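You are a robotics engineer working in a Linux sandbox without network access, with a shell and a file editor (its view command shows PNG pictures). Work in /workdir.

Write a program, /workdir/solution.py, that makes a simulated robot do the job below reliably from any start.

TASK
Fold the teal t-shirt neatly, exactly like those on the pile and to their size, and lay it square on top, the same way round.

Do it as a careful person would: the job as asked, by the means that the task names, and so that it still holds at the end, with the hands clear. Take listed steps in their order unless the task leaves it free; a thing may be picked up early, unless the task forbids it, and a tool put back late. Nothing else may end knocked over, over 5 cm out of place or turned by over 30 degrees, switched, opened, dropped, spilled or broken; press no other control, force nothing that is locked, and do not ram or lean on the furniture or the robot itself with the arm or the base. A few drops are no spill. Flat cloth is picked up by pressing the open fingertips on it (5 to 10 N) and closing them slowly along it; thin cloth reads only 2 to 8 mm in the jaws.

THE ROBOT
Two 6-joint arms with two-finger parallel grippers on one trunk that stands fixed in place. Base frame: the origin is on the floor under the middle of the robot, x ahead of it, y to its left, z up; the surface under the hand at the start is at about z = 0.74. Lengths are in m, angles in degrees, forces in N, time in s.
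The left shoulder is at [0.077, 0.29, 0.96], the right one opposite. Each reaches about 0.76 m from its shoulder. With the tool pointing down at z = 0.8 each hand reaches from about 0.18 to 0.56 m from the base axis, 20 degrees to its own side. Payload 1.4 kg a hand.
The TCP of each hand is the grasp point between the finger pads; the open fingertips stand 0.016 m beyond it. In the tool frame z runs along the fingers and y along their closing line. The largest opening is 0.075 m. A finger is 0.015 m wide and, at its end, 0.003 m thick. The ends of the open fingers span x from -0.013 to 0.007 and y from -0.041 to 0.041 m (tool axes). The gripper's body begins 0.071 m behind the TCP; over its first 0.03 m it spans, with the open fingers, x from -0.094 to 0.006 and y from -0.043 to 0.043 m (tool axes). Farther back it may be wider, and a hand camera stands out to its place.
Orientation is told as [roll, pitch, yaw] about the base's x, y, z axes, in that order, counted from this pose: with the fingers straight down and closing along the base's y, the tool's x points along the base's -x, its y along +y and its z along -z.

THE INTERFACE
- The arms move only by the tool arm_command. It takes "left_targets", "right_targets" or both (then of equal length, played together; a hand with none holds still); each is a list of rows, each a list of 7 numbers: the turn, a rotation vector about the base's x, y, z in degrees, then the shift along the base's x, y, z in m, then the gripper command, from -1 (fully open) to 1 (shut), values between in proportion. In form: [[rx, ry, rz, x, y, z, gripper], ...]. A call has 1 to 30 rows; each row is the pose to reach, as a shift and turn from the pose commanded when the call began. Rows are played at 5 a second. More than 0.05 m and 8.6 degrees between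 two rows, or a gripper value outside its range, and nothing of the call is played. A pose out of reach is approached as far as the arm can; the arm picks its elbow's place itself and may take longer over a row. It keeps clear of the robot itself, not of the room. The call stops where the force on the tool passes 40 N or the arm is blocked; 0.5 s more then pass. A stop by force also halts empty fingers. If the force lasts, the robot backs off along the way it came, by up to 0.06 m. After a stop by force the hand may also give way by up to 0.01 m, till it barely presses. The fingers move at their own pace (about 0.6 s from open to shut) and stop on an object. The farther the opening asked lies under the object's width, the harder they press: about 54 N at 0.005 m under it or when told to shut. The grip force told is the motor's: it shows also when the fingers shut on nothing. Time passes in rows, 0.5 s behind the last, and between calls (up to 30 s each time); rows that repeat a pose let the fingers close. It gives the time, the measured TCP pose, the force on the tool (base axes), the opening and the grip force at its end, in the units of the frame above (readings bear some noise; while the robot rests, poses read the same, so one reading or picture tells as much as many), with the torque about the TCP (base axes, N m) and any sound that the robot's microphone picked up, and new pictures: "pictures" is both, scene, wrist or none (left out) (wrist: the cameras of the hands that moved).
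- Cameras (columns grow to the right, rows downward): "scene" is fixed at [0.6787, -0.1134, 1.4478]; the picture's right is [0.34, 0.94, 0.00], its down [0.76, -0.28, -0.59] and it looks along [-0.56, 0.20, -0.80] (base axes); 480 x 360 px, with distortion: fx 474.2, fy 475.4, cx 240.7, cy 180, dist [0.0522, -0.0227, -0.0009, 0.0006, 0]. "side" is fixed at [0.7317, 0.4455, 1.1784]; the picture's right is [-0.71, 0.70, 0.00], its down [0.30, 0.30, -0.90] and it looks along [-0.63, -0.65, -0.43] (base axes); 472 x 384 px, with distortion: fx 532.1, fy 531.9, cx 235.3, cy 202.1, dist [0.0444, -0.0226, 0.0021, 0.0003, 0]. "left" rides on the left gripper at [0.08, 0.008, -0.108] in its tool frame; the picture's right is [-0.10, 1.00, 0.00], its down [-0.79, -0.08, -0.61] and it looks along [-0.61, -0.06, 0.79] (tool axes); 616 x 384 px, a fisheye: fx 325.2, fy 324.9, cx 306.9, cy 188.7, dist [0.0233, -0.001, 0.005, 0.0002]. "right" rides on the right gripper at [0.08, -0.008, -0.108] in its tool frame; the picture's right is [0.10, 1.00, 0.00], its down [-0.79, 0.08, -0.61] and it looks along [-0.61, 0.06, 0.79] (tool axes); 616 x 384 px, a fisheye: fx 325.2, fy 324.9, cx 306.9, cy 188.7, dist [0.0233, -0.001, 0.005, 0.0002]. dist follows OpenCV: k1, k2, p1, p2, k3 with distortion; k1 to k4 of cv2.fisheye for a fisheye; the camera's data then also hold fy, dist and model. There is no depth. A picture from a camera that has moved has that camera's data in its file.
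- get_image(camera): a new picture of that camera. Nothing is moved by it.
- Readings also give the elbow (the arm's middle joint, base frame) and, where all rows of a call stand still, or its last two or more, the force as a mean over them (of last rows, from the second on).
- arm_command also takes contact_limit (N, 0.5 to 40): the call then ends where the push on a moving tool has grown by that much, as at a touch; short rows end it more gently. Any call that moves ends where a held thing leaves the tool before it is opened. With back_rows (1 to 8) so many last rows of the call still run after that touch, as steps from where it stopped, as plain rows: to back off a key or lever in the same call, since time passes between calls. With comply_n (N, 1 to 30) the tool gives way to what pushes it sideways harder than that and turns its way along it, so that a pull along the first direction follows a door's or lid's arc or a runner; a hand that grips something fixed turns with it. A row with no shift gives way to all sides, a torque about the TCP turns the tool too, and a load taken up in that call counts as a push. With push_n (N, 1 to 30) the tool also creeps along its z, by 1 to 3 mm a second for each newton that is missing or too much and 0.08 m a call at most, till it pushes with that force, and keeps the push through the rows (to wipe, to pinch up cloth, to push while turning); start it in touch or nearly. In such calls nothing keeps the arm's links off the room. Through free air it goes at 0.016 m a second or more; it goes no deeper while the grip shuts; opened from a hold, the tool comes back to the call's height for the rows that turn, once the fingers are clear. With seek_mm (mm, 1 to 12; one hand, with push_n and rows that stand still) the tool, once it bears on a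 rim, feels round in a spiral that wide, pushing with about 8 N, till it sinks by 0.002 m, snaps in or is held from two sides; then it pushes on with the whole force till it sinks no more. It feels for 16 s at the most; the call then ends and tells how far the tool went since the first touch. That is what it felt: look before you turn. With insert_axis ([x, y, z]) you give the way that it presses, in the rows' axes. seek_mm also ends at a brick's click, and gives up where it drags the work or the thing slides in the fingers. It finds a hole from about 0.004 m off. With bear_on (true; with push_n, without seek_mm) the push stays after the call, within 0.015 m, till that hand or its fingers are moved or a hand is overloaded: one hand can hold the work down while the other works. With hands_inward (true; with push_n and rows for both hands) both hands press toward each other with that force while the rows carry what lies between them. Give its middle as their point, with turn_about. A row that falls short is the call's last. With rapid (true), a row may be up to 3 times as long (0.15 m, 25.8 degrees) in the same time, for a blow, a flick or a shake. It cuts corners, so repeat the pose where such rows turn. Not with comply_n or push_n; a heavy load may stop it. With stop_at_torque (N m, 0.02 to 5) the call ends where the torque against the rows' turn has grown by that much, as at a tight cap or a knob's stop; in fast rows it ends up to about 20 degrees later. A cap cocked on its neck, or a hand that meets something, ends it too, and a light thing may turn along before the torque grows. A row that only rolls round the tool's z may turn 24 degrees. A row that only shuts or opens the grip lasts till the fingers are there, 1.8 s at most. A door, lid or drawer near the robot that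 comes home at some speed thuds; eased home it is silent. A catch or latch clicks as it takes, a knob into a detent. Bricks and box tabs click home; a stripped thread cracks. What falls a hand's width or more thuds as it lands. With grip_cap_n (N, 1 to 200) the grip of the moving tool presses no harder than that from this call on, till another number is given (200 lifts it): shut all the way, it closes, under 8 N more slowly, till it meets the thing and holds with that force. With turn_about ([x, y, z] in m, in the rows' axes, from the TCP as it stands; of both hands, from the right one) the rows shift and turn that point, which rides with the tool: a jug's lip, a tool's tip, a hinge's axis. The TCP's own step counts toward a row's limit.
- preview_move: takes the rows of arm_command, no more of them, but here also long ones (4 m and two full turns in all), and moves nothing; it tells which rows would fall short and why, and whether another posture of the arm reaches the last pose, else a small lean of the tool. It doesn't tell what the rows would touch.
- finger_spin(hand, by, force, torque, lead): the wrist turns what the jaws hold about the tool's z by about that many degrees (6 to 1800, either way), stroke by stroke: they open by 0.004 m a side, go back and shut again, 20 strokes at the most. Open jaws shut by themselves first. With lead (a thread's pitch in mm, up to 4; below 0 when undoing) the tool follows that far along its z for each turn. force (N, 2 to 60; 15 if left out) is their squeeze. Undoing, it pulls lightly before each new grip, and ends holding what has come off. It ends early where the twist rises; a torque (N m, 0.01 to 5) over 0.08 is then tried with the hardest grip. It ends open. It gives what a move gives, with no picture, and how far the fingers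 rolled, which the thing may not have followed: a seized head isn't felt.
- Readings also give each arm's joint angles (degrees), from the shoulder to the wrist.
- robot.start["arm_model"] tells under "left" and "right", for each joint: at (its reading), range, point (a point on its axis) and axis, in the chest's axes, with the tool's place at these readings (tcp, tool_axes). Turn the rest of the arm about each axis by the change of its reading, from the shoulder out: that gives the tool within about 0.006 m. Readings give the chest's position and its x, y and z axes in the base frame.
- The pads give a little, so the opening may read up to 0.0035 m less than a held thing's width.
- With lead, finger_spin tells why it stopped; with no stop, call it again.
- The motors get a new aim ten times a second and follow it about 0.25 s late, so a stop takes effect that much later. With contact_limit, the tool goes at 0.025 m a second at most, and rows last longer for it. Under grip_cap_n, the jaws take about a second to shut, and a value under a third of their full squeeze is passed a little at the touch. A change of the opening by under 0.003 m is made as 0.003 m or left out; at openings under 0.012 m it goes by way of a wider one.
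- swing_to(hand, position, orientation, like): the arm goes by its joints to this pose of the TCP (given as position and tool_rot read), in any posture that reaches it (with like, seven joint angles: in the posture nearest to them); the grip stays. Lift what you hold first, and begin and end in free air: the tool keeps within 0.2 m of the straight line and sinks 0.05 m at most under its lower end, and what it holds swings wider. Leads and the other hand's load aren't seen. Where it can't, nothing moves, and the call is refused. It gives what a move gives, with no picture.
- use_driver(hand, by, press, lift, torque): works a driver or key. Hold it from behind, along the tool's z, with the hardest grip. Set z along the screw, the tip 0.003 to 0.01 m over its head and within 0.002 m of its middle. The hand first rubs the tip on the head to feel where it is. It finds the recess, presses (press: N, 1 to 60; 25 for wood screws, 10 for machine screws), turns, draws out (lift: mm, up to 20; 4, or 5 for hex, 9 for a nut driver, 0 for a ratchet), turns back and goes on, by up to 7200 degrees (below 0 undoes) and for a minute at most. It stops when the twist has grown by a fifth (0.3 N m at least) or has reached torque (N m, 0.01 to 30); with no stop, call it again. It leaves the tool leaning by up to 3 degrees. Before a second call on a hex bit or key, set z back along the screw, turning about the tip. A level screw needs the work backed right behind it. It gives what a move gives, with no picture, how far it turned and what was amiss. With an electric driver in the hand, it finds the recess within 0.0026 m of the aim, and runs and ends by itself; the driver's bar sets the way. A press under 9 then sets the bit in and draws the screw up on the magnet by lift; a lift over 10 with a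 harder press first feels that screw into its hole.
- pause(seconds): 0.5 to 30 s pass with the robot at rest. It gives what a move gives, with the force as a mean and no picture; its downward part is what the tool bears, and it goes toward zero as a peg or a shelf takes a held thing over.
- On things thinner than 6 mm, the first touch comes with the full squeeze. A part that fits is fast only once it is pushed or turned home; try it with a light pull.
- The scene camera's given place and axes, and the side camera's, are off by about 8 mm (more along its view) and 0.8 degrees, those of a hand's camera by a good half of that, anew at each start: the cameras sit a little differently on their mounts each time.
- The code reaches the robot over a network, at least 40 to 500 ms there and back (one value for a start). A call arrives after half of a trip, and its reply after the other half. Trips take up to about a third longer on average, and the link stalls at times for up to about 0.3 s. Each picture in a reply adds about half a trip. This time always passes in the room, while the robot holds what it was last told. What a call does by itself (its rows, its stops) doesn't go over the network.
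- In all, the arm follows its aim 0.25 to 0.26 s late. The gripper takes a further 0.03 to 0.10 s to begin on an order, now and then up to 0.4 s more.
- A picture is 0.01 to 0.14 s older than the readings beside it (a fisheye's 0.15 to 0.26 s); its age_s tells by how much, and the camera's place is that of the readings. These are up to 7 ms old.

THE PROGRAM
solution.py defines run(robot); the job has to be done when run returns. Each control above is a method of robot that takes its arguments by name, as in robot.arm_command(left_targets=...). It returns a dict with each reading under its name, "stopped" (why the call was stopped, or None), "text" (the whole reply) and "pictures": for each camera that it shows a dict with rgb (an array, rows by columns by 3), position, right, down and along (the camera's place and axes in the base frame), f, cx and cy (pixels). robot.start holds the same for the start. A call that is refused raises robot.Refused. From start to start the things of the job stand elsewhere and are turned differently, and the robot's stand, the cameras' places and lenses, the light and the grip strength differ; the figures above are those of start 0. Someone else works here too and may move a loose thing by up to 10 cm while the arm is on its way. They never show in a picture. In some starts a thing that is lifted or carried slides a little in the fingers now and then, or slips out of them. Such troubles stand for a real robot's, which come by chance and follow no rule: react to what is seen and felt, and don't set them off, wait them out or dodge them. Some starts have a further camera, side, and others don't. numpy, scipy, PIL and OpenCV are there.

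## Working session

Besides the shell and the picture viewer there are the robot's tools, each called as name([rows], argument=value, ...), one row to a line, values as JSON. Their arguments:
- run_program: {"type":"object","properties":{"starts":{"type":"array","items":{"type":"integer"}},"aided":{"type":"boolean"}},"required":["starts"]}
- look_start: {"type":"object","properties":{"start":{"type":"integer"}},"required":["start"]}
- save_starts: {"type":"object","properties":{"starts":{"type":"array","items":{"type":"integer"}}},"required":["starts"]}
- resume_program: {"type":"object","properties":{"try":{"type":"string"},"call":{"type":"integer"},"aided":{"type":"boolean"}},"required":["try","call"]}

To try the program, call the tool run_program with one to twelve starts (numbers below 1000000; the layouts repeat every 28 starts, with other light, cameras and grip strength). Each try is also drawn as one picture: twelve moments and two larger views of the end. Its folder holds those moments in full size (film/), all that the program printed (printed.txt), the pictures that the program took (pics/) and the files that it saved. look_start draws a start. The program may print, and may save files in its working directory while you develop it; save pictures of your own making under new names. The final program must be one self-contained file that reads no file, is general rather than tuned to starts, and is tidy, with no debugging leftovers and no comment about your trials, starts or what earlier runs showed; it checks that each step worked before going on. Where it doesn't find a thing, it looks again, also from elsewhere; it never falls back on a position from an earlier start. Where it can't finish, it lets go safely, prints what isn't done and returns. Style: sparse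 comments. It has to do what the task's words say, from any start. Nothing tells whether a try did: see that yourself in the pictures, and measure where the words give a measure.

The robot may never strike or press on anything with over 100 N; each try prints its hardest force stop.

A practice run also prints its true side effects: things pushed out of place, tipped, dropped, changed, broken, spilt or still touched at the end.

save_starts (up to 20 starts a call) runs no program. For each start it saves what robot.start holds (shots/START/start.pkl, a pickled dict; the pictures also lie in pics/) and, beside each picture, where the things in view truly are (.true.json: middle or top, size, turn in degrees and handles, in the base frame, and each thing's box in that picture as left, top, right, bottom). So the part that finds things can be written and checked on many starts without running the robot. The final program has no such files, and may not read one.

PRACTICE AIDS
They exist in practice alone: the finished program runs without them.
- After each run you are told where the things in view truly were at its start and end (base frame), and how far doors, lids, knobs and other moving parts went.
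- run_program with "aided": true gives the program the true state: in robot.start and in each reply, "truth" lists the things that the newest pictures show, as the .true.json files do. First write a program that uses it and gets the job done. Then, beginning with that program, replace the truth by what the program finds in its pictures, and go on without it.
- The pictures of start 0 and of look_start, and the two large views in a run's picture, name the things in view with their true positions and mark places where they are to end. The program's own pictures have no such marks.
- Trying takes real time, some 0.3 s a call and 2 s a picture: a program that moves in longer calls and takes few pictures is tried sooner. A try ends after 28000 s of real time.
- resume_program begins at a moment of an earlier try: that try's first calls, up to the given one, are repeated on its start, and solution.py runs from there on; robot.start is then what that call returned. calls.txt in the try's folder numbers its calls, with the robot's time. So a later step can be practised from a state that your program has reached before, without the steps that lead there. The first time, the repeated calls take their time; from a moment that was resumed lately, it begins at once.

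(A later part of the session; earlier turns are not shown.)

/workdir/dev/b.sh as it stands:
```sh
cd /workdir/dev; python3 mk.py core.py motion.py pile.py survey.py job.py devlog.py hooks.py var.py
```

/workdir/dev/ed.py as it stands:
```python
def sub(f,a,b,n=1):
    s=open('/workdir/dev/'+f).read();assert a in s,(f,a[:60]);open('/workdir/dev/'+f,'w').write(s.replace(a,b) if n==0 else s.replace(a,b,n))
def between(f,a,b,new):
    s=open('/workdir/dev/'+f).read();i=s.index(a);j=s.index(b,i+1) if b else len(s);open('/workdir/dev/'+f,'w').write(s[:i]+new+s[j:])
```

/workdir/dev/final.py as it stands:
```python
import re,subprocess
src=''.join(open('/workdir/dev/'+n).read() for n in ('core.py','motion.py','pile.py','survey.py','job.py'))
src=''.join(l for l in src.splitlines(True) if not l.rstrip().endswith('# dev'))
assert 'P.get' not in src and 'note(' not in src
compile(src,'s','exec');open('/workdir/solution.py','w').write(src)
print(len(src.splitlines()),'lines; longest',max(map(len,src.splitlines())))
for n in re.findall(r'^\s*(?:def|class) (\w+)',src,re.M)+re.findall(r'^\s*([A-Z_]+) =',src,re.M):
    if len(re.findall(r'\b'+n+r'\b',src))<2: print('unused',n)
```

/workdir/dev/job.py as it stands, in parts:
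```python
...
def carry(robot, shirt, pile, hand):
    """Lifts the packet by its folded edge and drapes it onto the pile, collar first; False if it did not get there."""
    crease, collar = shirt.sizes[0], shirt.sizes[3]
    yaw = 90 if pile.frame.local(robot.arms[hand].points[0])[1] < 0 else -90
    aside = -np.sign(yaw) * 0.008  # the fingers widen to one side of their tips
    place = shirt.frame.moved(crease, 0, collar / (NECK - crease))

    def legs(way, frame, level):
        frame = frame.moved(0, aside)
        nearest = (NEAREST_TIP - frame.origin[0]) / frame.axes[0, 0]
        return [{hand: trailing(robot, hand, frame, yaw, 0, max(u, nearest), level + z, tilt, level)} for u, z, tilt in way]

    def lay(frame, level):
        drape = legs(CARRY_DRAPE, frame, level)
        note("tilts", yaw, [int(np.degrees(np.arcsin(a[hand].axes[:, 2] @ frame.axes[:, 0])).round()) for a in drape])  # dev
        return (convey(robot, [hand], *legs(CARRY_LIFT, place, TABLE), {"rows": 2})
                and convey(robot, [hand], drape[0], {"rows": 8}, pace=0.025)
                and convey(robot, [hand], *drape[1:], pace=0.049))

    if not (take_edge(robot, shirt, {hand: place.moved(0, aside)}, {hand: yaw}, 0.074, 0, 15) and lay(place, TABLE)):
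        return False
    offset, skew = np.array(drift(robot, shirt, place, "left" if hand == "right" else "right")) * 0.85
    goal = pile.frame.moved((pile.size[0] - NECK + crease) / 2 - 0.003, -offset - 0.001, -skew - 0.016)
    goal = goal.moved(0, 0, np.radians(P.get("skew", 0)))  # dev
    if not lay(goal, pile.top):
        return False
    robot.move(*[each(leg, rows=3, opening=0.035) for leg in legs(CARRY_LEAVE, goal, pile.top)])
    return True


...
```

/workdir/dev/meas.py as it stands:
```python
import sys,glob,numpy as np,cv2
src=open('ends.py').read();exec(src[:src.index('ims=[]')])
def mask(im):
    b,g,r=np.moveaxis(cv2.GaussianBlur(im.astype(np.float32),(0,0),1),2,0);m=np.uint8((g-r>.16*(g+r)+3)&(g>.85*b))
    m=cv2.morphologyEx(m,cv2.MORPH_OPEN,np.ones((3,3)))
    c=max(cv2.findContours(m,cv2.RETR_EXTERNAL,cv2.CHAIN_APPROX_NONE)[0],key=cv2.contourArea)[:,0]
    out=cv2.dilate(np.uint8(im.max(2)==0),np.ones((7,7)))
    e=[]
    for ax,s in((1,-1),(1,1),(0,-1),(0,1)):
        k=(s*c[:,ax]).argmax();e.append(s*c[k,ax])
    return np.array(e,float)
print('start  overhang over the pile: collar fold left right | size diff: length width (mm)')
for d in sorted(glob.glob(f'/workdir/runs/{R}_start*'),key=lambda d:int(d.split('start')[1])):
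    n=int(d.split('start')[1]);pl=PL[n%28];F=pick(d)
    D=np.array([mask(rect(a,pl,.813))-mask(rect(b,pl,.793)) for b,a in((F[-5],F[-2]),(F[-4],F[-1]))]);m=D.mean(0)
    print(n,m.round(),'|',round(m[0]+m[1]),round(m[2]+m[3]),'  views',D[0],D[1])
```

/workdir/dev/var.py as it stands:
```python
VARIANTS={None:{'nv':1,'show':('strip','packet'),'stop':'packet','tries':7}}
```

View /tmp/g.png

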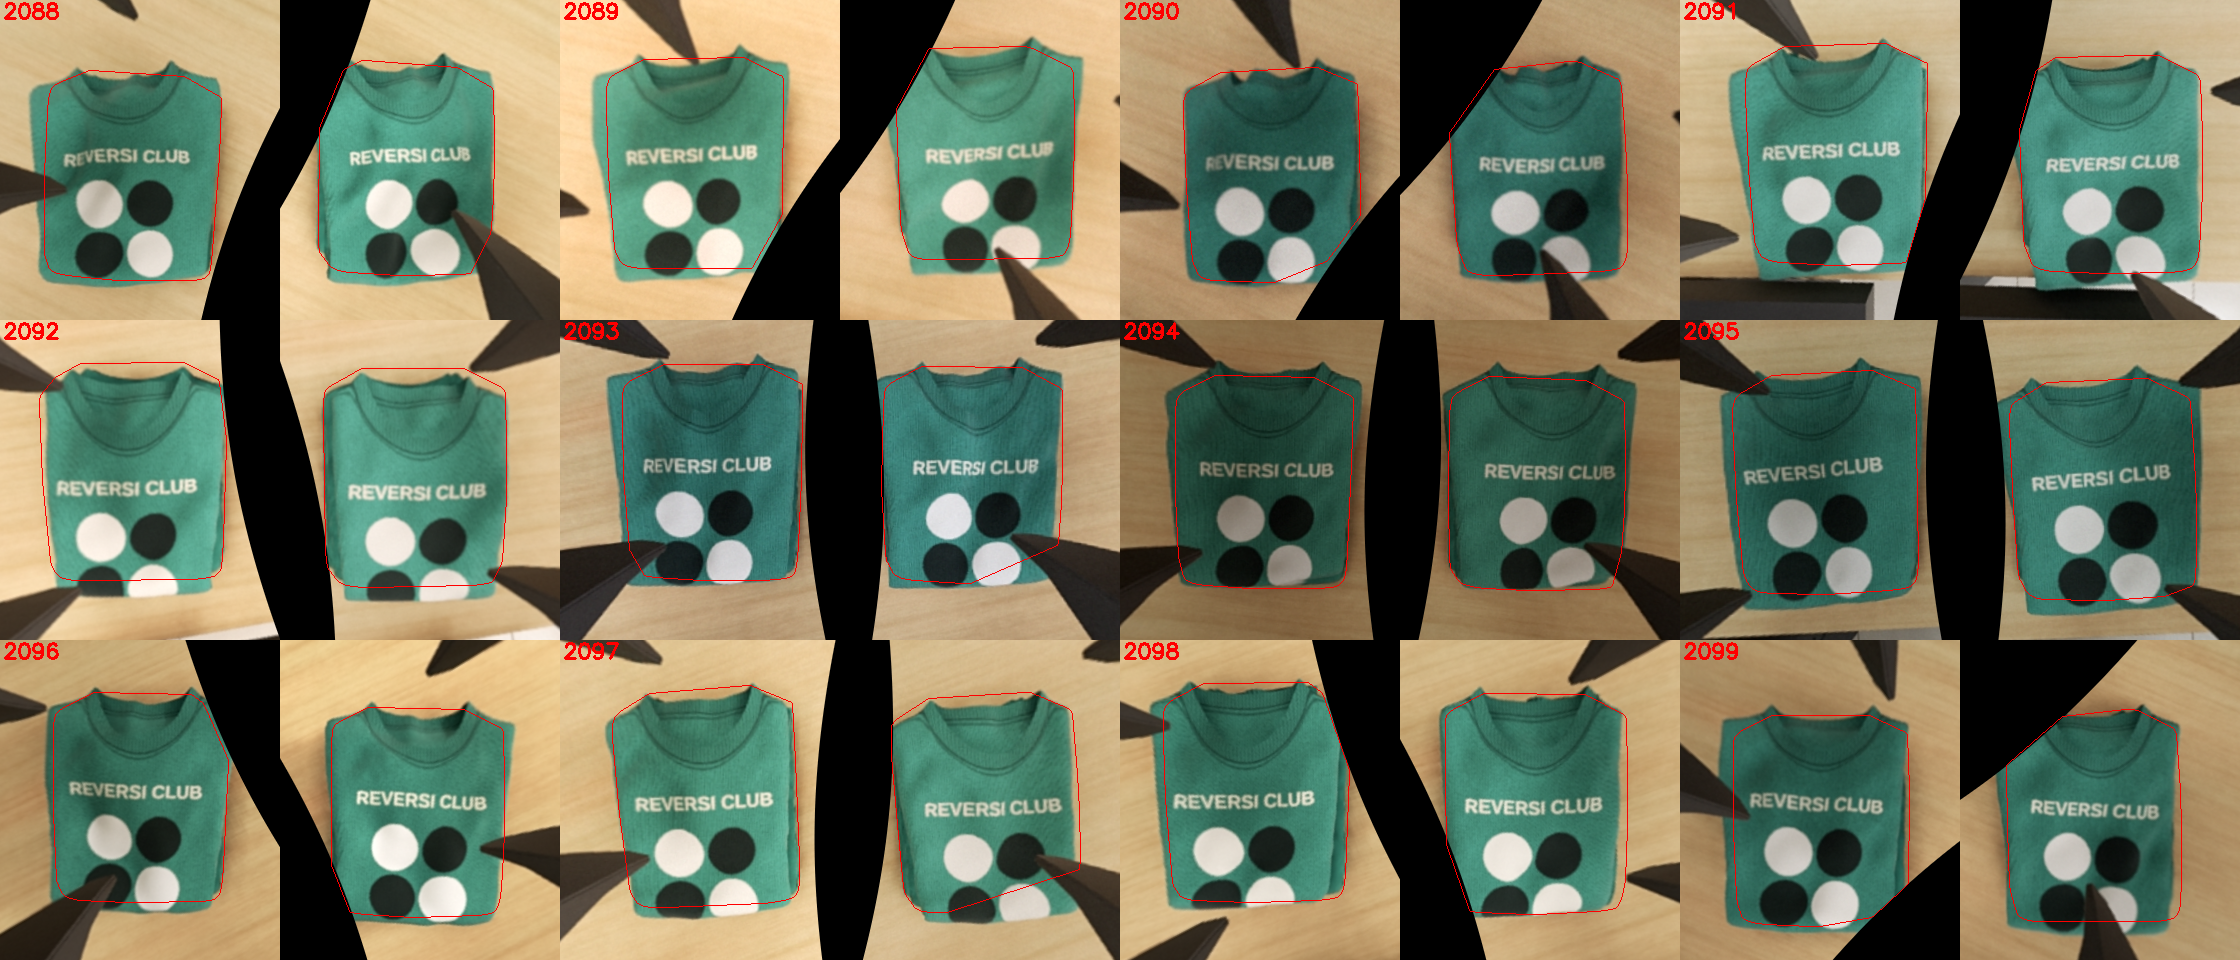

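```bash
cd /workdir/dev; mv ../runs/063_start2079 ../runs/x063_start2079; for r in 062 063 065 066; do python3 meas.py $r | tail -n +2; done | sed 's/[][|]/ /g' | python3 -c "
import sys,numpy as np
A=np.array([[float(x) for x in l.split()[:7]] for l in sys.stdin]);print(len(A),'mean',A[:,1:].mean(0).round(1),'sd',A[:,1:].std(0).round(1),'max',A[:,1:].max(0),'min',A[:,1:].min(0))"; mv ../runs/x063_start2079 ../runs/063_start2079; cat rs.py; cat ../runs/063_start2086/pics/125_right.json; tail -32 ../runs/063_start2086/calls.txt | head -3; wc -l ../runs/063_start2086/calls.txt; ls ../runs/063_start2086
```

```text
38 mean [ 4.7  5.9  6.7 -0.4 10.6  6.3] sd [4.7 5.7 4.6 4.8 4.7 6.6] max [11. 18. 21. 16. 24. 26.] min [-7. -4. -5. -8.  0. -6.]
import sys,pickle,base64,re,zlib,numpy as np
d,call,exp='/workdir/runs/'+sys.argv[1],int(sys.argv[2]),sys.argv[3]
def note(*a):pass
exec(''.join(open('/workdir/dev/'+n).read() for n in ('core.py','motion.py','pile.py','survey.py')))
L=pickle.load(open(d+'/log.pkl','rb'));st=L[0][2];arms={h:Arm(st,h) for h in HANDS};told={}
for h,a in arms.items():
    q=a.joints(st);p,R,_=a.forward(q)
    for name,kw,r in L[1:call+1]:
        if h+'_targets' in kw:
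            row=np.array(kw[h+'_targets'][-1]);p=p+row[3:6];R=turn(np.radians(row[:3]))@R;q=a.joints(r)
    told[h]=a.solve(p,R,q)[0];print(h,np.degrees(told[h]-q).round(1))
E=dict(pickle.load(open(d+'/errors.pkl','rb')))
for h in HANDS: arms[h].errors=E[h]
T=open(d+'/trace.txt').read();o,a,size,top=re.search(r'PILEF (\[.*?\]) (\S+) (\[.*?\]) (\S+)',T).groups();n=0
for l in T.split('\n'):
    if l[:1]=='#': n=int(l[1:].split()[0])
    if l.startswith('> pile'): at=n
def view(n,h='right'): return View(L[n][2],arms[h])
pv=[view(i) for i in range(at+1) if 'right' in (L[i][2].get('pictures') or {})][-2:]
pile=Pile(Frame(*eval(o),float(a)),np.array(eval(size)),float(top),pv)
s={k:v for k,v in st.items() if k not in('pictures','truth','text')};s['pictures']={h:{k:v for k,v in st['pictures'][h].items() if k!='rgb'} for h in HANDS}
data=base64.b64encode(zlib.compress(pickle.dumps((s,E,told,(eval(o),float(a),eval(size),float(top),pile.ink))))).decode()
src=''.join(open('/workdir/dev/'+n).read() for n in ('core.py','motion.py','pile.py','survey.py','job.py','devlog.py','hooks.py'))
src+='''
import base64,zlib
def experiment(raw):
    RAW.append(raw);s,E,told,(o,a,size,top,ink)=_pickle.loads(zlib.decompress(base64.b64decode(%r)))
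    now=raw.start;raw.start=s;robot=Robot(raw);robot.reply={**s,**now};raw.start=now
    for h in HANDS: robot.arms[h].errors=E[h];robot.refresh(h,told[h])
    pile=Pile.__new__(Pile);pile.frame,pile.size,pile.top,pile.ink=Frame(*o,a),np.array(size),top,ink;pile.middle=pile.frame.at(size[0]/2,0,top);pile.outline=pile.frame.world(box(*size))
    try: trial(robot,pile)
    finally: P['show']=list(SHOTS);sheet()
'''%data+open(exp).read()
compile(src,'s','exec');open('/workdir/solution.py','w').write(src)
{"position": [0.4022, -0.544, 1.1427], "right": [-0.9242, 0.3592, -0.1294], "down": [0.2577, 0.837, 0.4828], "along": [0.2816, 0.4128, -0.8662], "f": 325.2, "cx": 306.9, "cy": 188.7, "fy": 324.9, "dist": [0.0233, -0.001, 0.005, 0.0002], "model": "fisheye", "age_s": 0.211}67 180.7 s arm_command
68 181.7 s arm_command
69 187.1 s arm_command
98 ../runs/063_start2086/calls.txt
calls.txt
film
film.png
pics
printed.txt
solution.py
```

```bash
cd /workdir/dev; cat mk.py; echo "VARIANTS={None:{'nv':2,'show':('up','reh','look0','end')}}" > var.py; python3 mk.py old/v062/core.py old/v062/motion.py old/v062/pile.py old/v062/survey.py old/v062/job.py devlog.py hooks.py var.py; wc -l ../solution.py; cat sheets.py; ls x0.py x1.py; cat x1.py
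```

```text
import sys,pickle,glob,os
keys={}
for f in glob.glob('/workdir/shots/*/start.pkl'):
    p=pickle.load(open(f,'rb'));keys[tuple(map(float,list(p['left_joint angles'][:4])+list(p['right_joint angles'][:4])))]=int(f.split('/')[-2])
src=''.join(open('/workdir/dev/'+n).read() for n in sys.argv[1:])
src+='\nKEYS=%r\ndef number(raw):\n    p=raw.start;k=np.array(list(p["left_joint angles"][:4])+list(p["right_joint angles"][:4]));return KEYS[min(KEYS,key=lambda c:np.abs(k-c).sum())]\n'%keys
open('/workdir/solution.py','w').write(src);compile(src,'s','exec');print(len(keys),'keys')
46 keys
1382 ../solution.py
import sys,glob,os,re,cv2,numpy as np
R=sys.argv[2] if len(sys.argv)>2 else sorted(os.listdir("/workdir/runs"))[-1][:3];pat=sys.argv[1] if len(sys.argv)>1 else 'TRUE end|SHIRT (strip|packet)'
ds=sorted(glob.glob(f'/workdir/runs/{R}_start*'),key=lambda d:int(d.split('start')[1]));ims=[]
for d in ds:
    n=d.split('start')[1]
    if os.path.exists(d+'/trace.txt'):
        for l in open(d+'/trace.txt'):
            if re.search(pat+r'|Error|>.Unfinished',l): print(n,l.strip()[:210])
    if os.path.exists(d+'/sheet.png'):
        im=cv2.imread(d+'/sheet.png');cv2.putText(im,n,(3,18),0,0.7,(0,0,255),2);ims.append(im)
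w=max(i.shape[1] for i in ims);c=max(1,2200//w);ims=[np.pad(i,((0,2),(0,w-i.shape[1]),(0,0))) for i in ims]
while len(ims)%c: ims.append(ims[0]*0)
cv2.imwrite('/tmp/g.png',np.vstack([np.hstack(ims[i:i+c]) for i in range(0,len(ims),c)]))
x0.py
x1.py
def gauge(robot,pile,name):
    views=views_over(robot,pile.middle+0.02*UP);top=level_of(views,pile.middle);like,frame=pile.find_print(views,top);t=RAW[0].truth()
    L=lambda p:(pile.frame.local(np.array(p))*1e3).round().astype(int).tolist()
    p=max([t for _,_,r in RAW[0].log for t in r.get('truth') or [] if t['name'].startswith('folded')][::-1],key=lambda t:t['centre'][2])
    SHOTS[name]=np.hstack([rect(v,pile.frame,pile.top+0.02,-0.05,0.26,0.14,0.001,[box(*pile.size)]) for v in views[:P.get('nv',1)]])
    print(name,'like %.2f h %.0f'%(like,(top-pile.top)*1e3),'print',L(frame.at(0,0)),L(frame.at(pile.size[0],0)),'true c',L(t['centre']),'neck',L(t['neck']),'cor',L(t['corners']),'top',t['top_z'],'pile',L(p['centre']),p['yaw'])
    return frame
def stroke(robot,pile,hand,spot,way,press,depth=0.01,yaw=0):
    aim=robot.stretched(hand,Aim([*spot[:2],pile.top+depth],pile.frame.tool(yaw)))
    robot.travel({hand:robot.near(hand,aim.but(0.06*UP))})
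    end=aim.but(way)
    robot.move({hand:aim.but(0.025*UP)},{hand:aim.but(press=press),'rows':4},{'rows':2},{hand:end.but(press=press),'rows':6},{'rows':2},{hand:end.but(0.012*UP),'rows':3},{hand:robot.near(hand,end.but(0.06*UP))})
def trial(robot,pile):
    P['nv']=1;U,V=pile.frame.axes[:,0],pile.frame.axes[:,1];L=pile.size[0]
    for k,(u,way) in zip('abcde',((.7,V*.035),(.5,U*.03),(.5,-U*.03),(.22,-V*.03),(.22,V*.03))):
        stroke(robot,pile,'right',pile.frame.at(u*L,0)-way/3,way,2);f=gauge(robot,pile,k)
        print('   own',(pile.frame.local(np.array(RAW[0].truth()['own_corners']))*1e3).round().astype(int).tolist())
```

run_program(starts=[2086,2072,2082], aided=true)

```text
start 2086: the program ran to its end; ended at 290 s after 100 calls; force stops 0; side effects: none; picture: runs/067_start2086/film.png
truly, at the start (base frame, m): teal t-shirt middle [0.477, -0.042, 0.742], its own corners (two of the hem, then the upper outer ends) [[0.26, -0.227, 0.742], [0.232, 0.105, 0.742], [0.571, 0.219, 0.743], [0.613, -0.284, 0.743]], the middle of its top edge [0.679, -0.025, 0.742], 100% lying open; folded teal t-shirt middle [0.459, -0.471, 0.792], turned -96.0 degrees; folded teal t-shirt middle [0.469, -0.478, 0.771], turned -95.0 degrees; folded teal t-shirt middle [0.463, -0.474, 0.75], turned -98.0 degrees
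truly, at the end (base frame, m): teal t-shirt middle [0.456, -0.467, 0.815], its own corners (two of the hem, then the upper outer ends) [[0.546, -0.463, 0.814], [0.56, -0.47, 0.815], [0.495, -0.456, 0.824], [0.499, -0.529, 0.814]], the middle of its top edge [0.567, -0.483, 0.814], 26% lying open; folded teal t-shirt middle [0.459, -0.471, 0.792], turned -96.0 degrees; folded teal t-shirt middle [0.469, -0.478, 0.771], turned -95.0 degrees; folded teal t-shirt middle [0.463, -0.474, 0.75], turned -98.0 degrees

start 2072: the program ran to its end; ended at 331 s after 107 calls; force stops 0; side effects: none; picture: runs/067_start2072/film.png
truly, at the start (base frame, m): teal t-shirt middle [0.448, 0.027, 0.742], its own corners (two of the hem, then the upper outer ends) [[0.228, -0.155, 0.742], [0.206, 0.178, 0.742], [0.546, 0.287, 0.743], [0.58, -0.217, 0.743]], the middle of its top edge [0.65, 0.041, 0.742], 100% lying open; folded teal t-shirt middle [0.368, -0.428, 0.792], turned -64.0 degrees; folded teal t-shirt middle [0.378, -0.43, 0.771], turned -63.0 degrees; folded teal t-shirt middle [0.37, -0.428, 0.75], turned -66.0 degrees
truly, at the end (base frame, m): teal t-shirt middle [0.357, -0.43, 0.816], its own corners (two of the hem, then the upper outer ends) [[0.43, -0.363, 0.808], [0.466, -0.395, 0.809], [0.381, -0.392, 0.82], [0.428, -0.453, 0.813]], the middle of its top edge [0.459, -0.397, 0.815], 26% lying open; folded teal t-shirt middle [0.368, -0.428, 0.792], turned -64.0 degrees; folded teal t-shirt middle [0.378, -0.43, 0.771], turned -63.0 degrees; folded teal t-shirt middle [0.37, -0.428, 0.75], turned -66.0 degrees

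start 2082: the program ran to its end; ended at 322 s after 108 calls; force stops 0; side effects: none; picture: runs/067_start2082/film.png
truly, at the start (base frame, m): teal t-shirt middle [0.484, 0.074, 0.742], its own corners (two of the hem, then the upper outer ends) [[0.213, -0.015, 0.742], [0.313, 0.302, 0.742], [0.669, 0.28, 0.743], [0.517, -0.201, 0.743]], the middle of its top edge [0.677, 0.013, 0.742], 100% lying open; folded teal t-shirt middle [0.34, -0.431, 0.792], turned -76.0 degrees; folded teal t-shirt middle [0.351, -0.427, 0.771], turned -75.0 degrees; folded teal t-shirt middle [0.344, -0.422, 0.75], turned -77.0 degrees
truly, at the end (base frame, m): teal t-shirt middle [0.329, -0.422, 0.815], its own corners (two of the hem, then the upper outer ends) [[0.403, -0.373, 0.812], [0.449, -0.453, 0.812], [0.37, -0.372, 0.818], [0.398, -0.439, 0.813]], the middle of its top edge [0.434, -0.397, 0.804], 28% lying open; folded teal t-shirt middle [0.34, -0.431, 0.792], turned -76.0 degrees; folded teal t-shirt middle [0.351, -0.427, 0.771], turned -75.0 degrees; folded teal t-shirt middle [0.344, -0.422, 0.75], turned -77.0 degrees
```

```bash
cd /workdir/dev; python3 final.py; python3 sheets.py 'DRIFT|TRUE end|calibration|pick|LOOK' 067
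```

```text
1263 lines; longest 146
unused run
2072 > calibration [1.7 1.4 1.6 1.4 1.9 1.8 4.2 4.9 5.  9.2 2.4 2.7]
2072 > pick left 10 33
2072 > pick right 5 33
2072 > pick right 15 0
2072 > DRIFT [-10.  -5.] 3.2 [229.  78.  99. -22.] [230.  74. 100. -14.]
2072 > LOOK 0.94 print -4 c [-11   3] neck [ 95 -12] sh [-94  95] fold [-81  76] hem [ 31 -13] top 0.837
2072 > TRUE end top 0.837 c [-11, 3] neck [95, -12] cor [[-97, -81], [87, -94], [77, 95], [-117, 76]] own [[84, 31], [103, -13], [27, 27], [43, -49]] 0.26 moved [-0. -0.]
2082 > calibration [ 0.5  2.2  2.   2.6  1.4  2.9  1.9  3.8  7.4 18.1  2.   4.4]
2082 > pick left 10 33
2082 > pick right 10 33
2082 > pick right 15 0
2082 > DRIFT [ -0. -11.] 4.3 [224.  86.  96.   1.] [224.  78.  94.   1.]
2082 > LOOK 0.96 print 26 c [-9 20] neck [100  31] sh [-66 124] fold [-73  93] hem [ 41 -31] top 0.834
2082 > LOOK 0.88 print 6 c [-8 11] neck [99 10] sh [-87 114] fold [-75  92] hem [ 41 -48] top 0.837
2082 > TRUE end top 0.837 c [-8, 11] neck [99, 10] cor [[-98, -75], [100, -87], [77, 114], [-113, 92]] own [[75, 41], [100, -48], [43, 50], [54, -22]] 0.28 moved [-0. -0.]
2086 > calibration [1.8 1.1 0.9 1.3 1.4 2.2 3.8 3.2 6.2 6.4 2.6 2.2]
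2086 > pick left 10 33
2086 > pick right 10 33
2086 > pick right 15 0
2086 > DRIFT [-1. -4.] 1.3 [225.  77.  87. -11.] [225.  74.  89. -14.]
2086 > LOOK 0.95 print -2 c [-3  4] neck [109  -1] sh [-88  96] fold [-76  77] hem [17 12] top 0.837
2086 > TRUE end top 0.837 c [-3, 4] neck [109, -1] cor [[100, -88], [90, 96], [-105, 77], [-92, -76]] own [[86, 17], [100, 12], [34, 19], [46, -54]] 0.26 moved [-0. -0.]
```

View /tmp/g.png

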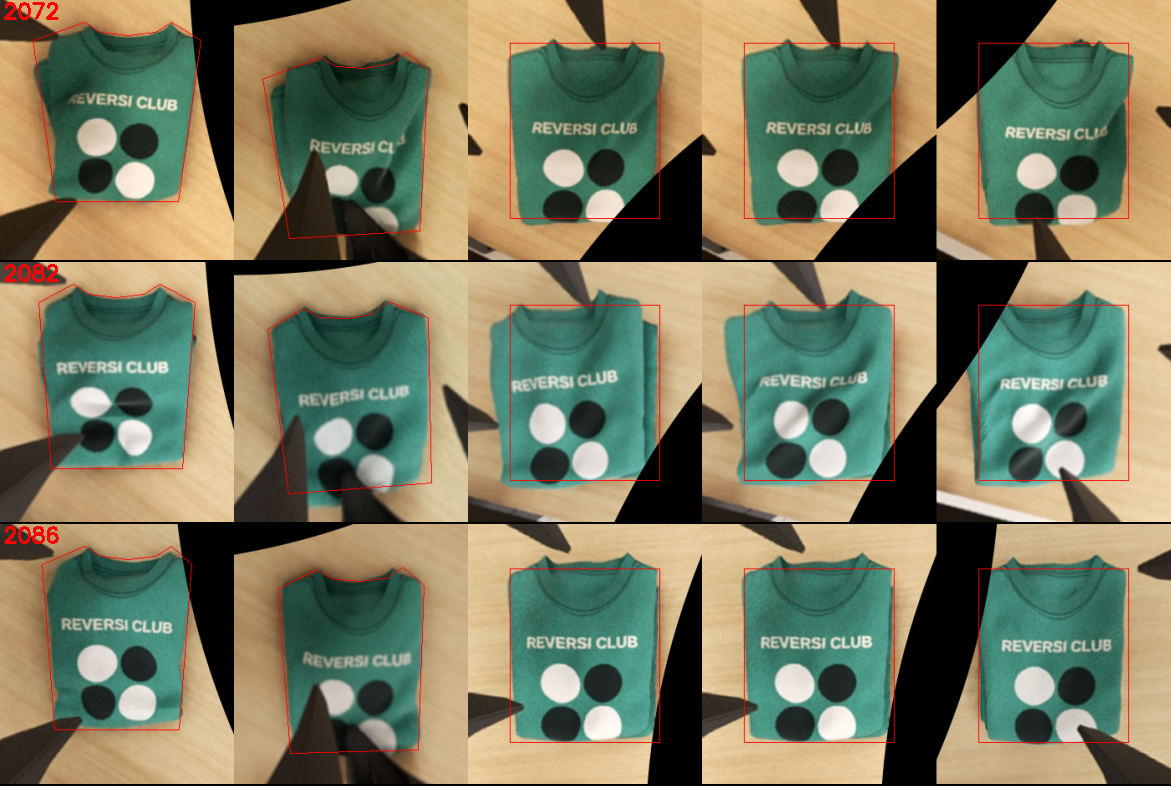

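```bash
cd /workdir/dev; python3 - <<'E'
from ed import *
sub('job.py','- 0.003, -offset - 0.001, -skew - 0.016)','- 0.002, -offset - 0.004, -skew - 0.016)')
E
echo "VARIANTS={None:{'nv':1,'show':('strip','packet','up','reh','end')}}" > var.py; ./b.sh
```

```text
46 keys
```

run_program(starts=[2086,2072,2082,2095,2053,2059], aided=true)

```text
start 2086: the program ran to its end; ended at 288 s after 100 calls; force stops 0; side effects: none; picture: runs/068_start2086/film.png
truly, at the start (base frame, m): teal t-shirt middle [0.477, -0.042, 0.742], its own corners (two of the hem, then the upper outer ends) [[0.26, -0.227, 0.742], [0.232, 0.105, 0.742], [0.571, 0.219, 0.743], [0.613, -0.284, 0.743]], the middle of its top edge [0.679, -0.025, 0.742], 100% lying open; folded teal t-shirt middle [0.459, -0.471, 0.792], turned -96.0 degrees; folded teal t-shirt middle [0.469, -0.478, 0.771], turned -95.0 degrees; folded teal t-shirt middle [0.463, -0.474, 0.75], turned -98.0 degrees
truly, at the end (base frame, m): teal t-shirt middle [0.452, -0.473, 0.814], its own corners (two of the hem, then the upper outer ends) [[0.541, -0.475, 0.814], [0.556, -0.492, 0.814], [0.497, -0.448, 0.815], [0.497, -0.53, 0.811]], the middle of its top edge [0.564, -0.483, 0.812], 26% lying open; folded teal t-shirt middle [0.459, -0.471, 0.792], turned -96.0 degrees; folded teal t-shirt middle [0.469, -0.478, 0.771], turned -95.0 degrees; folded teal t-shirt middle [0.463, -0.474, 0.75], turned -98.0 degrees

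start 2072: the program ran to its end; ended at 327 s after 107 calls; force stops 0; side effects: none; picture: runs/068_start2072/film.png
truly, at the start (base frame, m): teal t-shirt middle [0.448, 0.027, 0.742], its own corners (two of the hem, then the upper outer ends) [[0.228, -0.155, 0.742], [0.206, 0.178, 0.742], [0.546, 0.287, 0.743], [0.58, -0.217, 0.743]], the middle of its top edge [0.65, 0.041, 0.742], 100% lying open; folded teal t-shirt middle [0.368, -0.428, 0.792], turned -64.0 degrees; folded teal t-shirt middle [0.378, -0.43, 0.771], turned -63.0 degrees; folded teal t-shirt middle [0.37, -0.428, 0.75], turned -66.0 degrees
truly, at the end (base frame, m): teal t-shirt middle [0.364, -0.429, 0.816], its own corners (two of the hem, then the upper outer ends) [[0.441, -0.379, 0.806], [0.475, -0.417, 0.819], [0.385, -0.389, 0.823], [0.43, -0.464, 0.818]], the middle of its top edge [0.458, -0.382, 0.813], 26% lying open; folded teal t-shirt middle [0.367, -0.429, 0.792], turned -64.0 degrees; folded teal t-shirt middle [0.378, -0.43, 0.771], turned -63.0 degrees; folded teal t-shirt middle [0.37, -0.428, 0.75], turned -66.0 degrees

start 2082: the program ran to its end; ended at 321 s after 108 calls; force stops 0; side effects: none; picture: runs/068_start2082/film.png
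truly, at the start (base frame, m): teal t-shirt middle [0.484, 0.074, 0.742], its own corners (two of the hem, then the upper outer ends) [[0.213, -0.015, 0.742], [0.313, 0.302, 0.742], [0.669, 0.28, 0.743], [0.517, -0.201, 0.743]], the middle of its top edge [0.677, 0.013, 0.742], 100% lying open; folded teal t-shirt middle [0.34, -0.431, 0.792], turned -76.0 degrees; folded teal t-shirt middle [0.351, -0.427, 0.771], turned -75.0 degrees; folded teal t-shirt middle [0.344, -0.422, 0.75], turned -77.0 degrees
truly, at the end (base frame, m): teal t-shirt middle [0.324, -0.429, 0.814], its own corners (two of the hem, then the upper outer ends) [[0.409, -0.375, 0.807], [0.445, -0.462, 0.811], [0.346, -0.378, 0.819], [0.384, -0.437, 0.808]], the middle of its top edge [0.431, -0.403, 0.805], 27% lying open; folded teal t-shirt middle [0.34, -0.431, 0.792], turned -76.0 degrees; folded teal t-shirt middle [0.351, -0.428, 0.771], turned -75.0 degrees; folded teal t-shirt middle [0.344, -0.422, 0.75], turned -77.0 degrees

start 2095: the program ran to its end; ended at 316 s after 106 calls; force stops 0; side effects: none; picture: runs/068_start2095/film.png
truly, at the start (base frame, m): teal t-shirt middle [0.537, 0.06, 0.742], its own corners (two of the hem, then the upper outer ends) [[0.266, -0.029, 0.742], [0.367, 0.289, 0.742], [0.723, 0.266, 0.743], [0.57, -0.215, 0.743]], the middle of its top edge [0.73, -0.001, 0.742], 100% lying open; folded teal t-shirt middle [0.377, -0.344, 0.792], turned -91.0 degrees; folded teal t-shirt middle [0.388, -0.347, 0.771], turned -90.0 degrees; folded teal t-shirt middle [0.381, -0.343, 0.75], turned -93.0 degrees
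truly, at the end (base frame, m): teal t-shirt middle [0.37, -0.346, 0.816], its own corners (two of the hem, then the upper outer ends) [[0.463, -0.331, 0.811], [0.458, -0.355, 0.809], [0.405, -0.332, 0.82], [0.428, -0.392, 0.812]], the middle of its top edge [0.48, -0.346, 0.804], 26% lying open; folded teal t-shirt middle [0.377, -0.344, 0.792], turned -91.0 degrees; folded teal t-shirt middle [0.388, -0.347, 0.771], turned -90.0 degrees; folded teal t-shirt middle [0.381, -0.343, 0.75], turned -93.0 degrees

start 2053: the program ran to its end; ended at 347 s after 115 calls; force stops 0; side effects: none; picture: runs/068_start2053/film.png
truly, at the start (base frame, m): teal t-shirt middle [0.464, 0.131, 0.742], its own corners (two of the hem, then the upper outer ends) [[0.25, -0.057, 0.742], [0.218, 0.275, 0.742], [0.554, 0.394, 0.743], [0.603, -0.109, 0.743]], the middle of its top edge [0.666, 0.151, 0.742], 100% lying open; folded teal t-shirt middle [0.523, -0.334, 0.792], turned -98.0 degrees; folded teal t-shirt middle [0.533, -0.343, 0.771], turned -97.0 degrees; folded teal t-shirt middle [0.527, -0.338, 0.75], turned -100.0 degrees
truly, at the end (base frame, m): teal t-shirt middle [0.52, -0.331, 0.814], its own corners (two of the hem, then the upper outer ends) [[0.618, -0.343, 0.825], [0.615, -0.35, 0.818], [0.571, -0.306, 0.815], [0.557, -0.398, 0.813]], the middle of its top edge [0.62, -0.356, 0.824], 24% lying open; folded teal t-shirt middle [0.523, -0.334, 0.792], turned -98.0 degrees; folded teal t-shirt middle [0.533, -0.343, 0.771], turned -97.0 degrees; folded teal t-shirt middle [0.527, -0.338, 0.75], turned -100.0 degrees

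start 2059: the program ran to its end; ended at 281 s after 100 calls; force stops 0; side effects: none; picture: runs/068_start2059/film.png
truly, at the start (base frame, m): teal t-shirt middle [0.476, 0.077, 0.742], its own corners (two of the hem, then the upper outer ends) [[0.213, -0.033, 0.742], [0.288, 0.292, 0.742], [0.645, 0.297, 0.743], [0.531, -0.194, 0.743]], the middle of its top edge [0.674, 0.032, 0.742], 100% lying open; folded teal t-shirt middle [0.399, -0.346, 0.792], turned -87.0 degrees; folded teal t-shirt middle [0.412, -0.344, 0.771], turned -86.0 degrees; folded teal t-shirt middle [0.406, -0.341, 0.75], turned -88.0 degrees
truly, at the end (base frame, m): teal t-shirt middle [0.391, -0.343, 0.817], its own corners (two of the hem, then the upper outer ends) [[0.498, -0.318, 0.819], [0.513, -0.364, 0.812], [0.419, -0.332, 0.824], [0.436, -0.397, 0.81]], the middle of its top edge [0.498, -0.331, 0.821], 24% lying open; folded teal t-shirt middle [0.399, -0.346, 0.792], turned -87.0 degrees; folded teal t-shirt middle [0.412, -0.344, 0.771], turned -86.0 degrees; folded teal t-shirt middle [0.406, -0.341, 0.75], turned -88.0 degrees
```

```bash
cd /workdir/dev; python3 final.py; python3 sheets.py 'DRIFT|TRUE end|calibration|LOOK|EMPTY|THIN|SHIRT (strip|packet)' 068 | cut -c1-175
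```

```text
1263 lines; longest 146
unused run
2053 > calibration [1.2 1.9 1.7 1.3 2.6 3.  4.2 7.8 4.1 2.7 2.2]
2053 > SHIRT strip [454.  62.] 1.3 [ 7. 68. 86.  3.]
2053 > SHIRT packet [559.  61.] 0.8 [227.  73.  83.   3.]
2053 > SHIRT packet [360. -28.] -145.7 [228.  74.  84.   0.]
2053 > SHIRT packet [352. -25.] -159.2 [228.  74.  84.   1.]
2053 > SHIRT packet [396. -20.] 34.1 [224.  70.  99. -14.]
2053 > DRIFT [-11.  -4.] -2.4 [224.  72.  86. -10.] [224.  70.  99. -14.]
2053 > LOOK 0.97 print -12 c [-3  3] neck [99 -8] sh [-94  75] fold [-67  81] hem [ 4 -3] top 0.835
2053 > TRUE end top 0.835 c [-3, 3] neck [99, -8] cor [[91, -94], [105, 75], [-102, 81], [-106, -67]] own [[95, 4], [93, -3], [44, 34], [43, -59]] 0.24 moved [-0. -0.]
2059 > calibration [0.7 3.  2.  1.8 1.6 3.7 2.6 2.6 7.5 4.6 1.5 2.7]
2059 > SHIRT strip [464.  78.] -14.4 [ 5. 88. 86. -3.]
2059 > SHIRT packet [563.  47.] -13.9 [227.  84.  85.  -0.]
2059 > SHIRT packet [365. -23.] -156.5 [225.  84.  85.  -1.]
2059 > SHIRT packet [391. -22.] 32.2 [226.  81.  88.   2.]
2059 > DRIFT [-7. -5.] 2.0 [226.  77.  85. -13.] [226.  81.  88.   2.]
2059 > LOOK 0.92 print 7 c [-8  3] neck [100  10] sh [-77  95] fold [-80  73] hem [ 23 -24] top 0.837
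2059 > TRUE end top 0.837 c [-8, 3] neck [100, 10] cor [[-83, -80], [97, -77], [79, 95], [-112, 73]] own [[100, 23], [113, -24], [21, 13], [34, -53]] 0.24 moved [-0. -0.]
2072 > calibration [ 1.8  1.5  1.8  1.7  1.7  2.2  4.3  5.1  5.8 10.6  2.7  2.2]
2072 > SHIRT strip [456.  21.] -0.5 [ 5. 77. 87. -1.]
2072 > SHIRT packet [558.  14.] -1.1 [222.  79.  84.   1.]
2072 > SHIRT packet [365. -17.] -157.7 [222.  80.  85.  -2.]
2072 > SHIRT packet [392. -25.] 32.5 [221.  76.  90.  -1.]
2072 > DRIFT [ -7. -11.] 3.2 [221.  76.  91.  -2.] [221.  76.  90.  -1.]
2072 > LOOK 0.96 print -2 c [-3  1] neck [102   2] sh [-86  89] fold [-78  81] hem [ 13 -37] top 0.839
2072 > TRUE end top 0.839 c [-3, 1] neck [102, 2] cor [[-98, -78], [101, -86], [93, 89], [-100, 81]] own [[88, 13], [102, -37], [34, 28], [41, -59]] 0.26 moved [-1. -0.]
2082 > calibration [ 1.1  1.6  1.7  1.4  1.7  1.7  1.5  3.5  6.4 15.6  1.1  2.5]
2082 > SHIRT strip [485.  81.] -19.3 [ 5. 88. 86. -6.]
2082 > SHIRT packet [580.  43.] -19.7 [221.  85.  86.  -1.]
2082 > SHIRT packet [364. -17.] -158.9 [215.  85.  87.  -4.]
2082 > SHIRT packet [391. -20.] 36.9 [216.  82.  97. -13.]
2082 > DRIFT [-11. -10.] 3.8 [216.  84.  97.  -4.] [216.  82.  97. -13.]
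2082 > LOOK 0.95 print 19 c [-15  11] neck [93 18] sh [-76 116] fold [-83  88] hem [ 47 -46] top 0.836
2082 > LOOK 0.94 print -2 c [-15   6] neck [95  5] sh [-87 101] fold [-85  87] hem [ 38 -55] top 0.834
2082 > TRUE end top 0.834 c [-15, 6] neck [95, 5] cor [[-104, -85], [90, -87], [83, 101], [-118, 87]] own [[80, 38], [94, -55], [19, 50], [41, -16]] 0.27 moved [-0. -0.]
2086 > calibration [2.  0.9 0.7 1.2 1.5 2.2 4.6 4.2 7.  6.3 2.7 2.5]
2086 > SHIRT strip [452. -41.] 3.6 [ 8. 81. 86. -0.]
2086 > SHIRT packet [553. -30.] 4.5 [220.  81.  85.  -1.]
2086 > SHIRT packet [356. -19.] 176.8 [217.  81.  85.  -1.]
2086 > SHIRT packet [387. -24.] 35.6 [220.  76.  88.  -2.]
2086 > DRIFT [-3.  0.] 0.2 [220.  77.  91.  -2.] [220.  76.  88.  -2.]
2086 > LOOK 0.96 print 2 c [-7 -3] neck [106  -1] sh [-96  94] fold [-83  71] hem [  5 -11] top 0.832
2086 > TRUE end top 0.832 c [-7, -3] neck [106, -1] cor [[95, -96], [90, 94], [-114, 71], [-103, -83]] own [[82, 5], [99, -11], [35, 27], [44, -55]] 0.26 moved [-0. -0.]
2095 > calibration [1.3 3.  1.  0.7 1.5 3.3 1.8 2.6 2.7 4.4 1.1 2.8]
2095 > SHIRT strip [465.  56.] -4.8 [ 6. 88. 88. -2.]
2095 > SHIRT packet [564.  49.] -5.3 [220.  82.  86.   1.]
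2095 > SHIRT packet [357. -20.] -156.8 [216.  84.  87.  -1.]
2095 > SHIRT packet [385. -25.] 31.7 [215.  82.  89.  -4.]
2095 > DRIFT [-7. -1.] -1.9 [215.  81.  91.  -7.] [215.  82.  89.  -4.]
2095 > LOOK 0.96 print 0 c [-7 -2] neck [103   0] sh [-87  98] fold [-87  71] hem [ 14 -10] top 0.839
2095 > TRUE end top 0.839 c [-7, -2] neck [103, 0] cor [[-93, -87], [104, -87], [90, 98], [-112, 71]] own [[86, 14], [81, -10], [28, 12], [52, -47]] 0.26 moved [-0. -0.]
```

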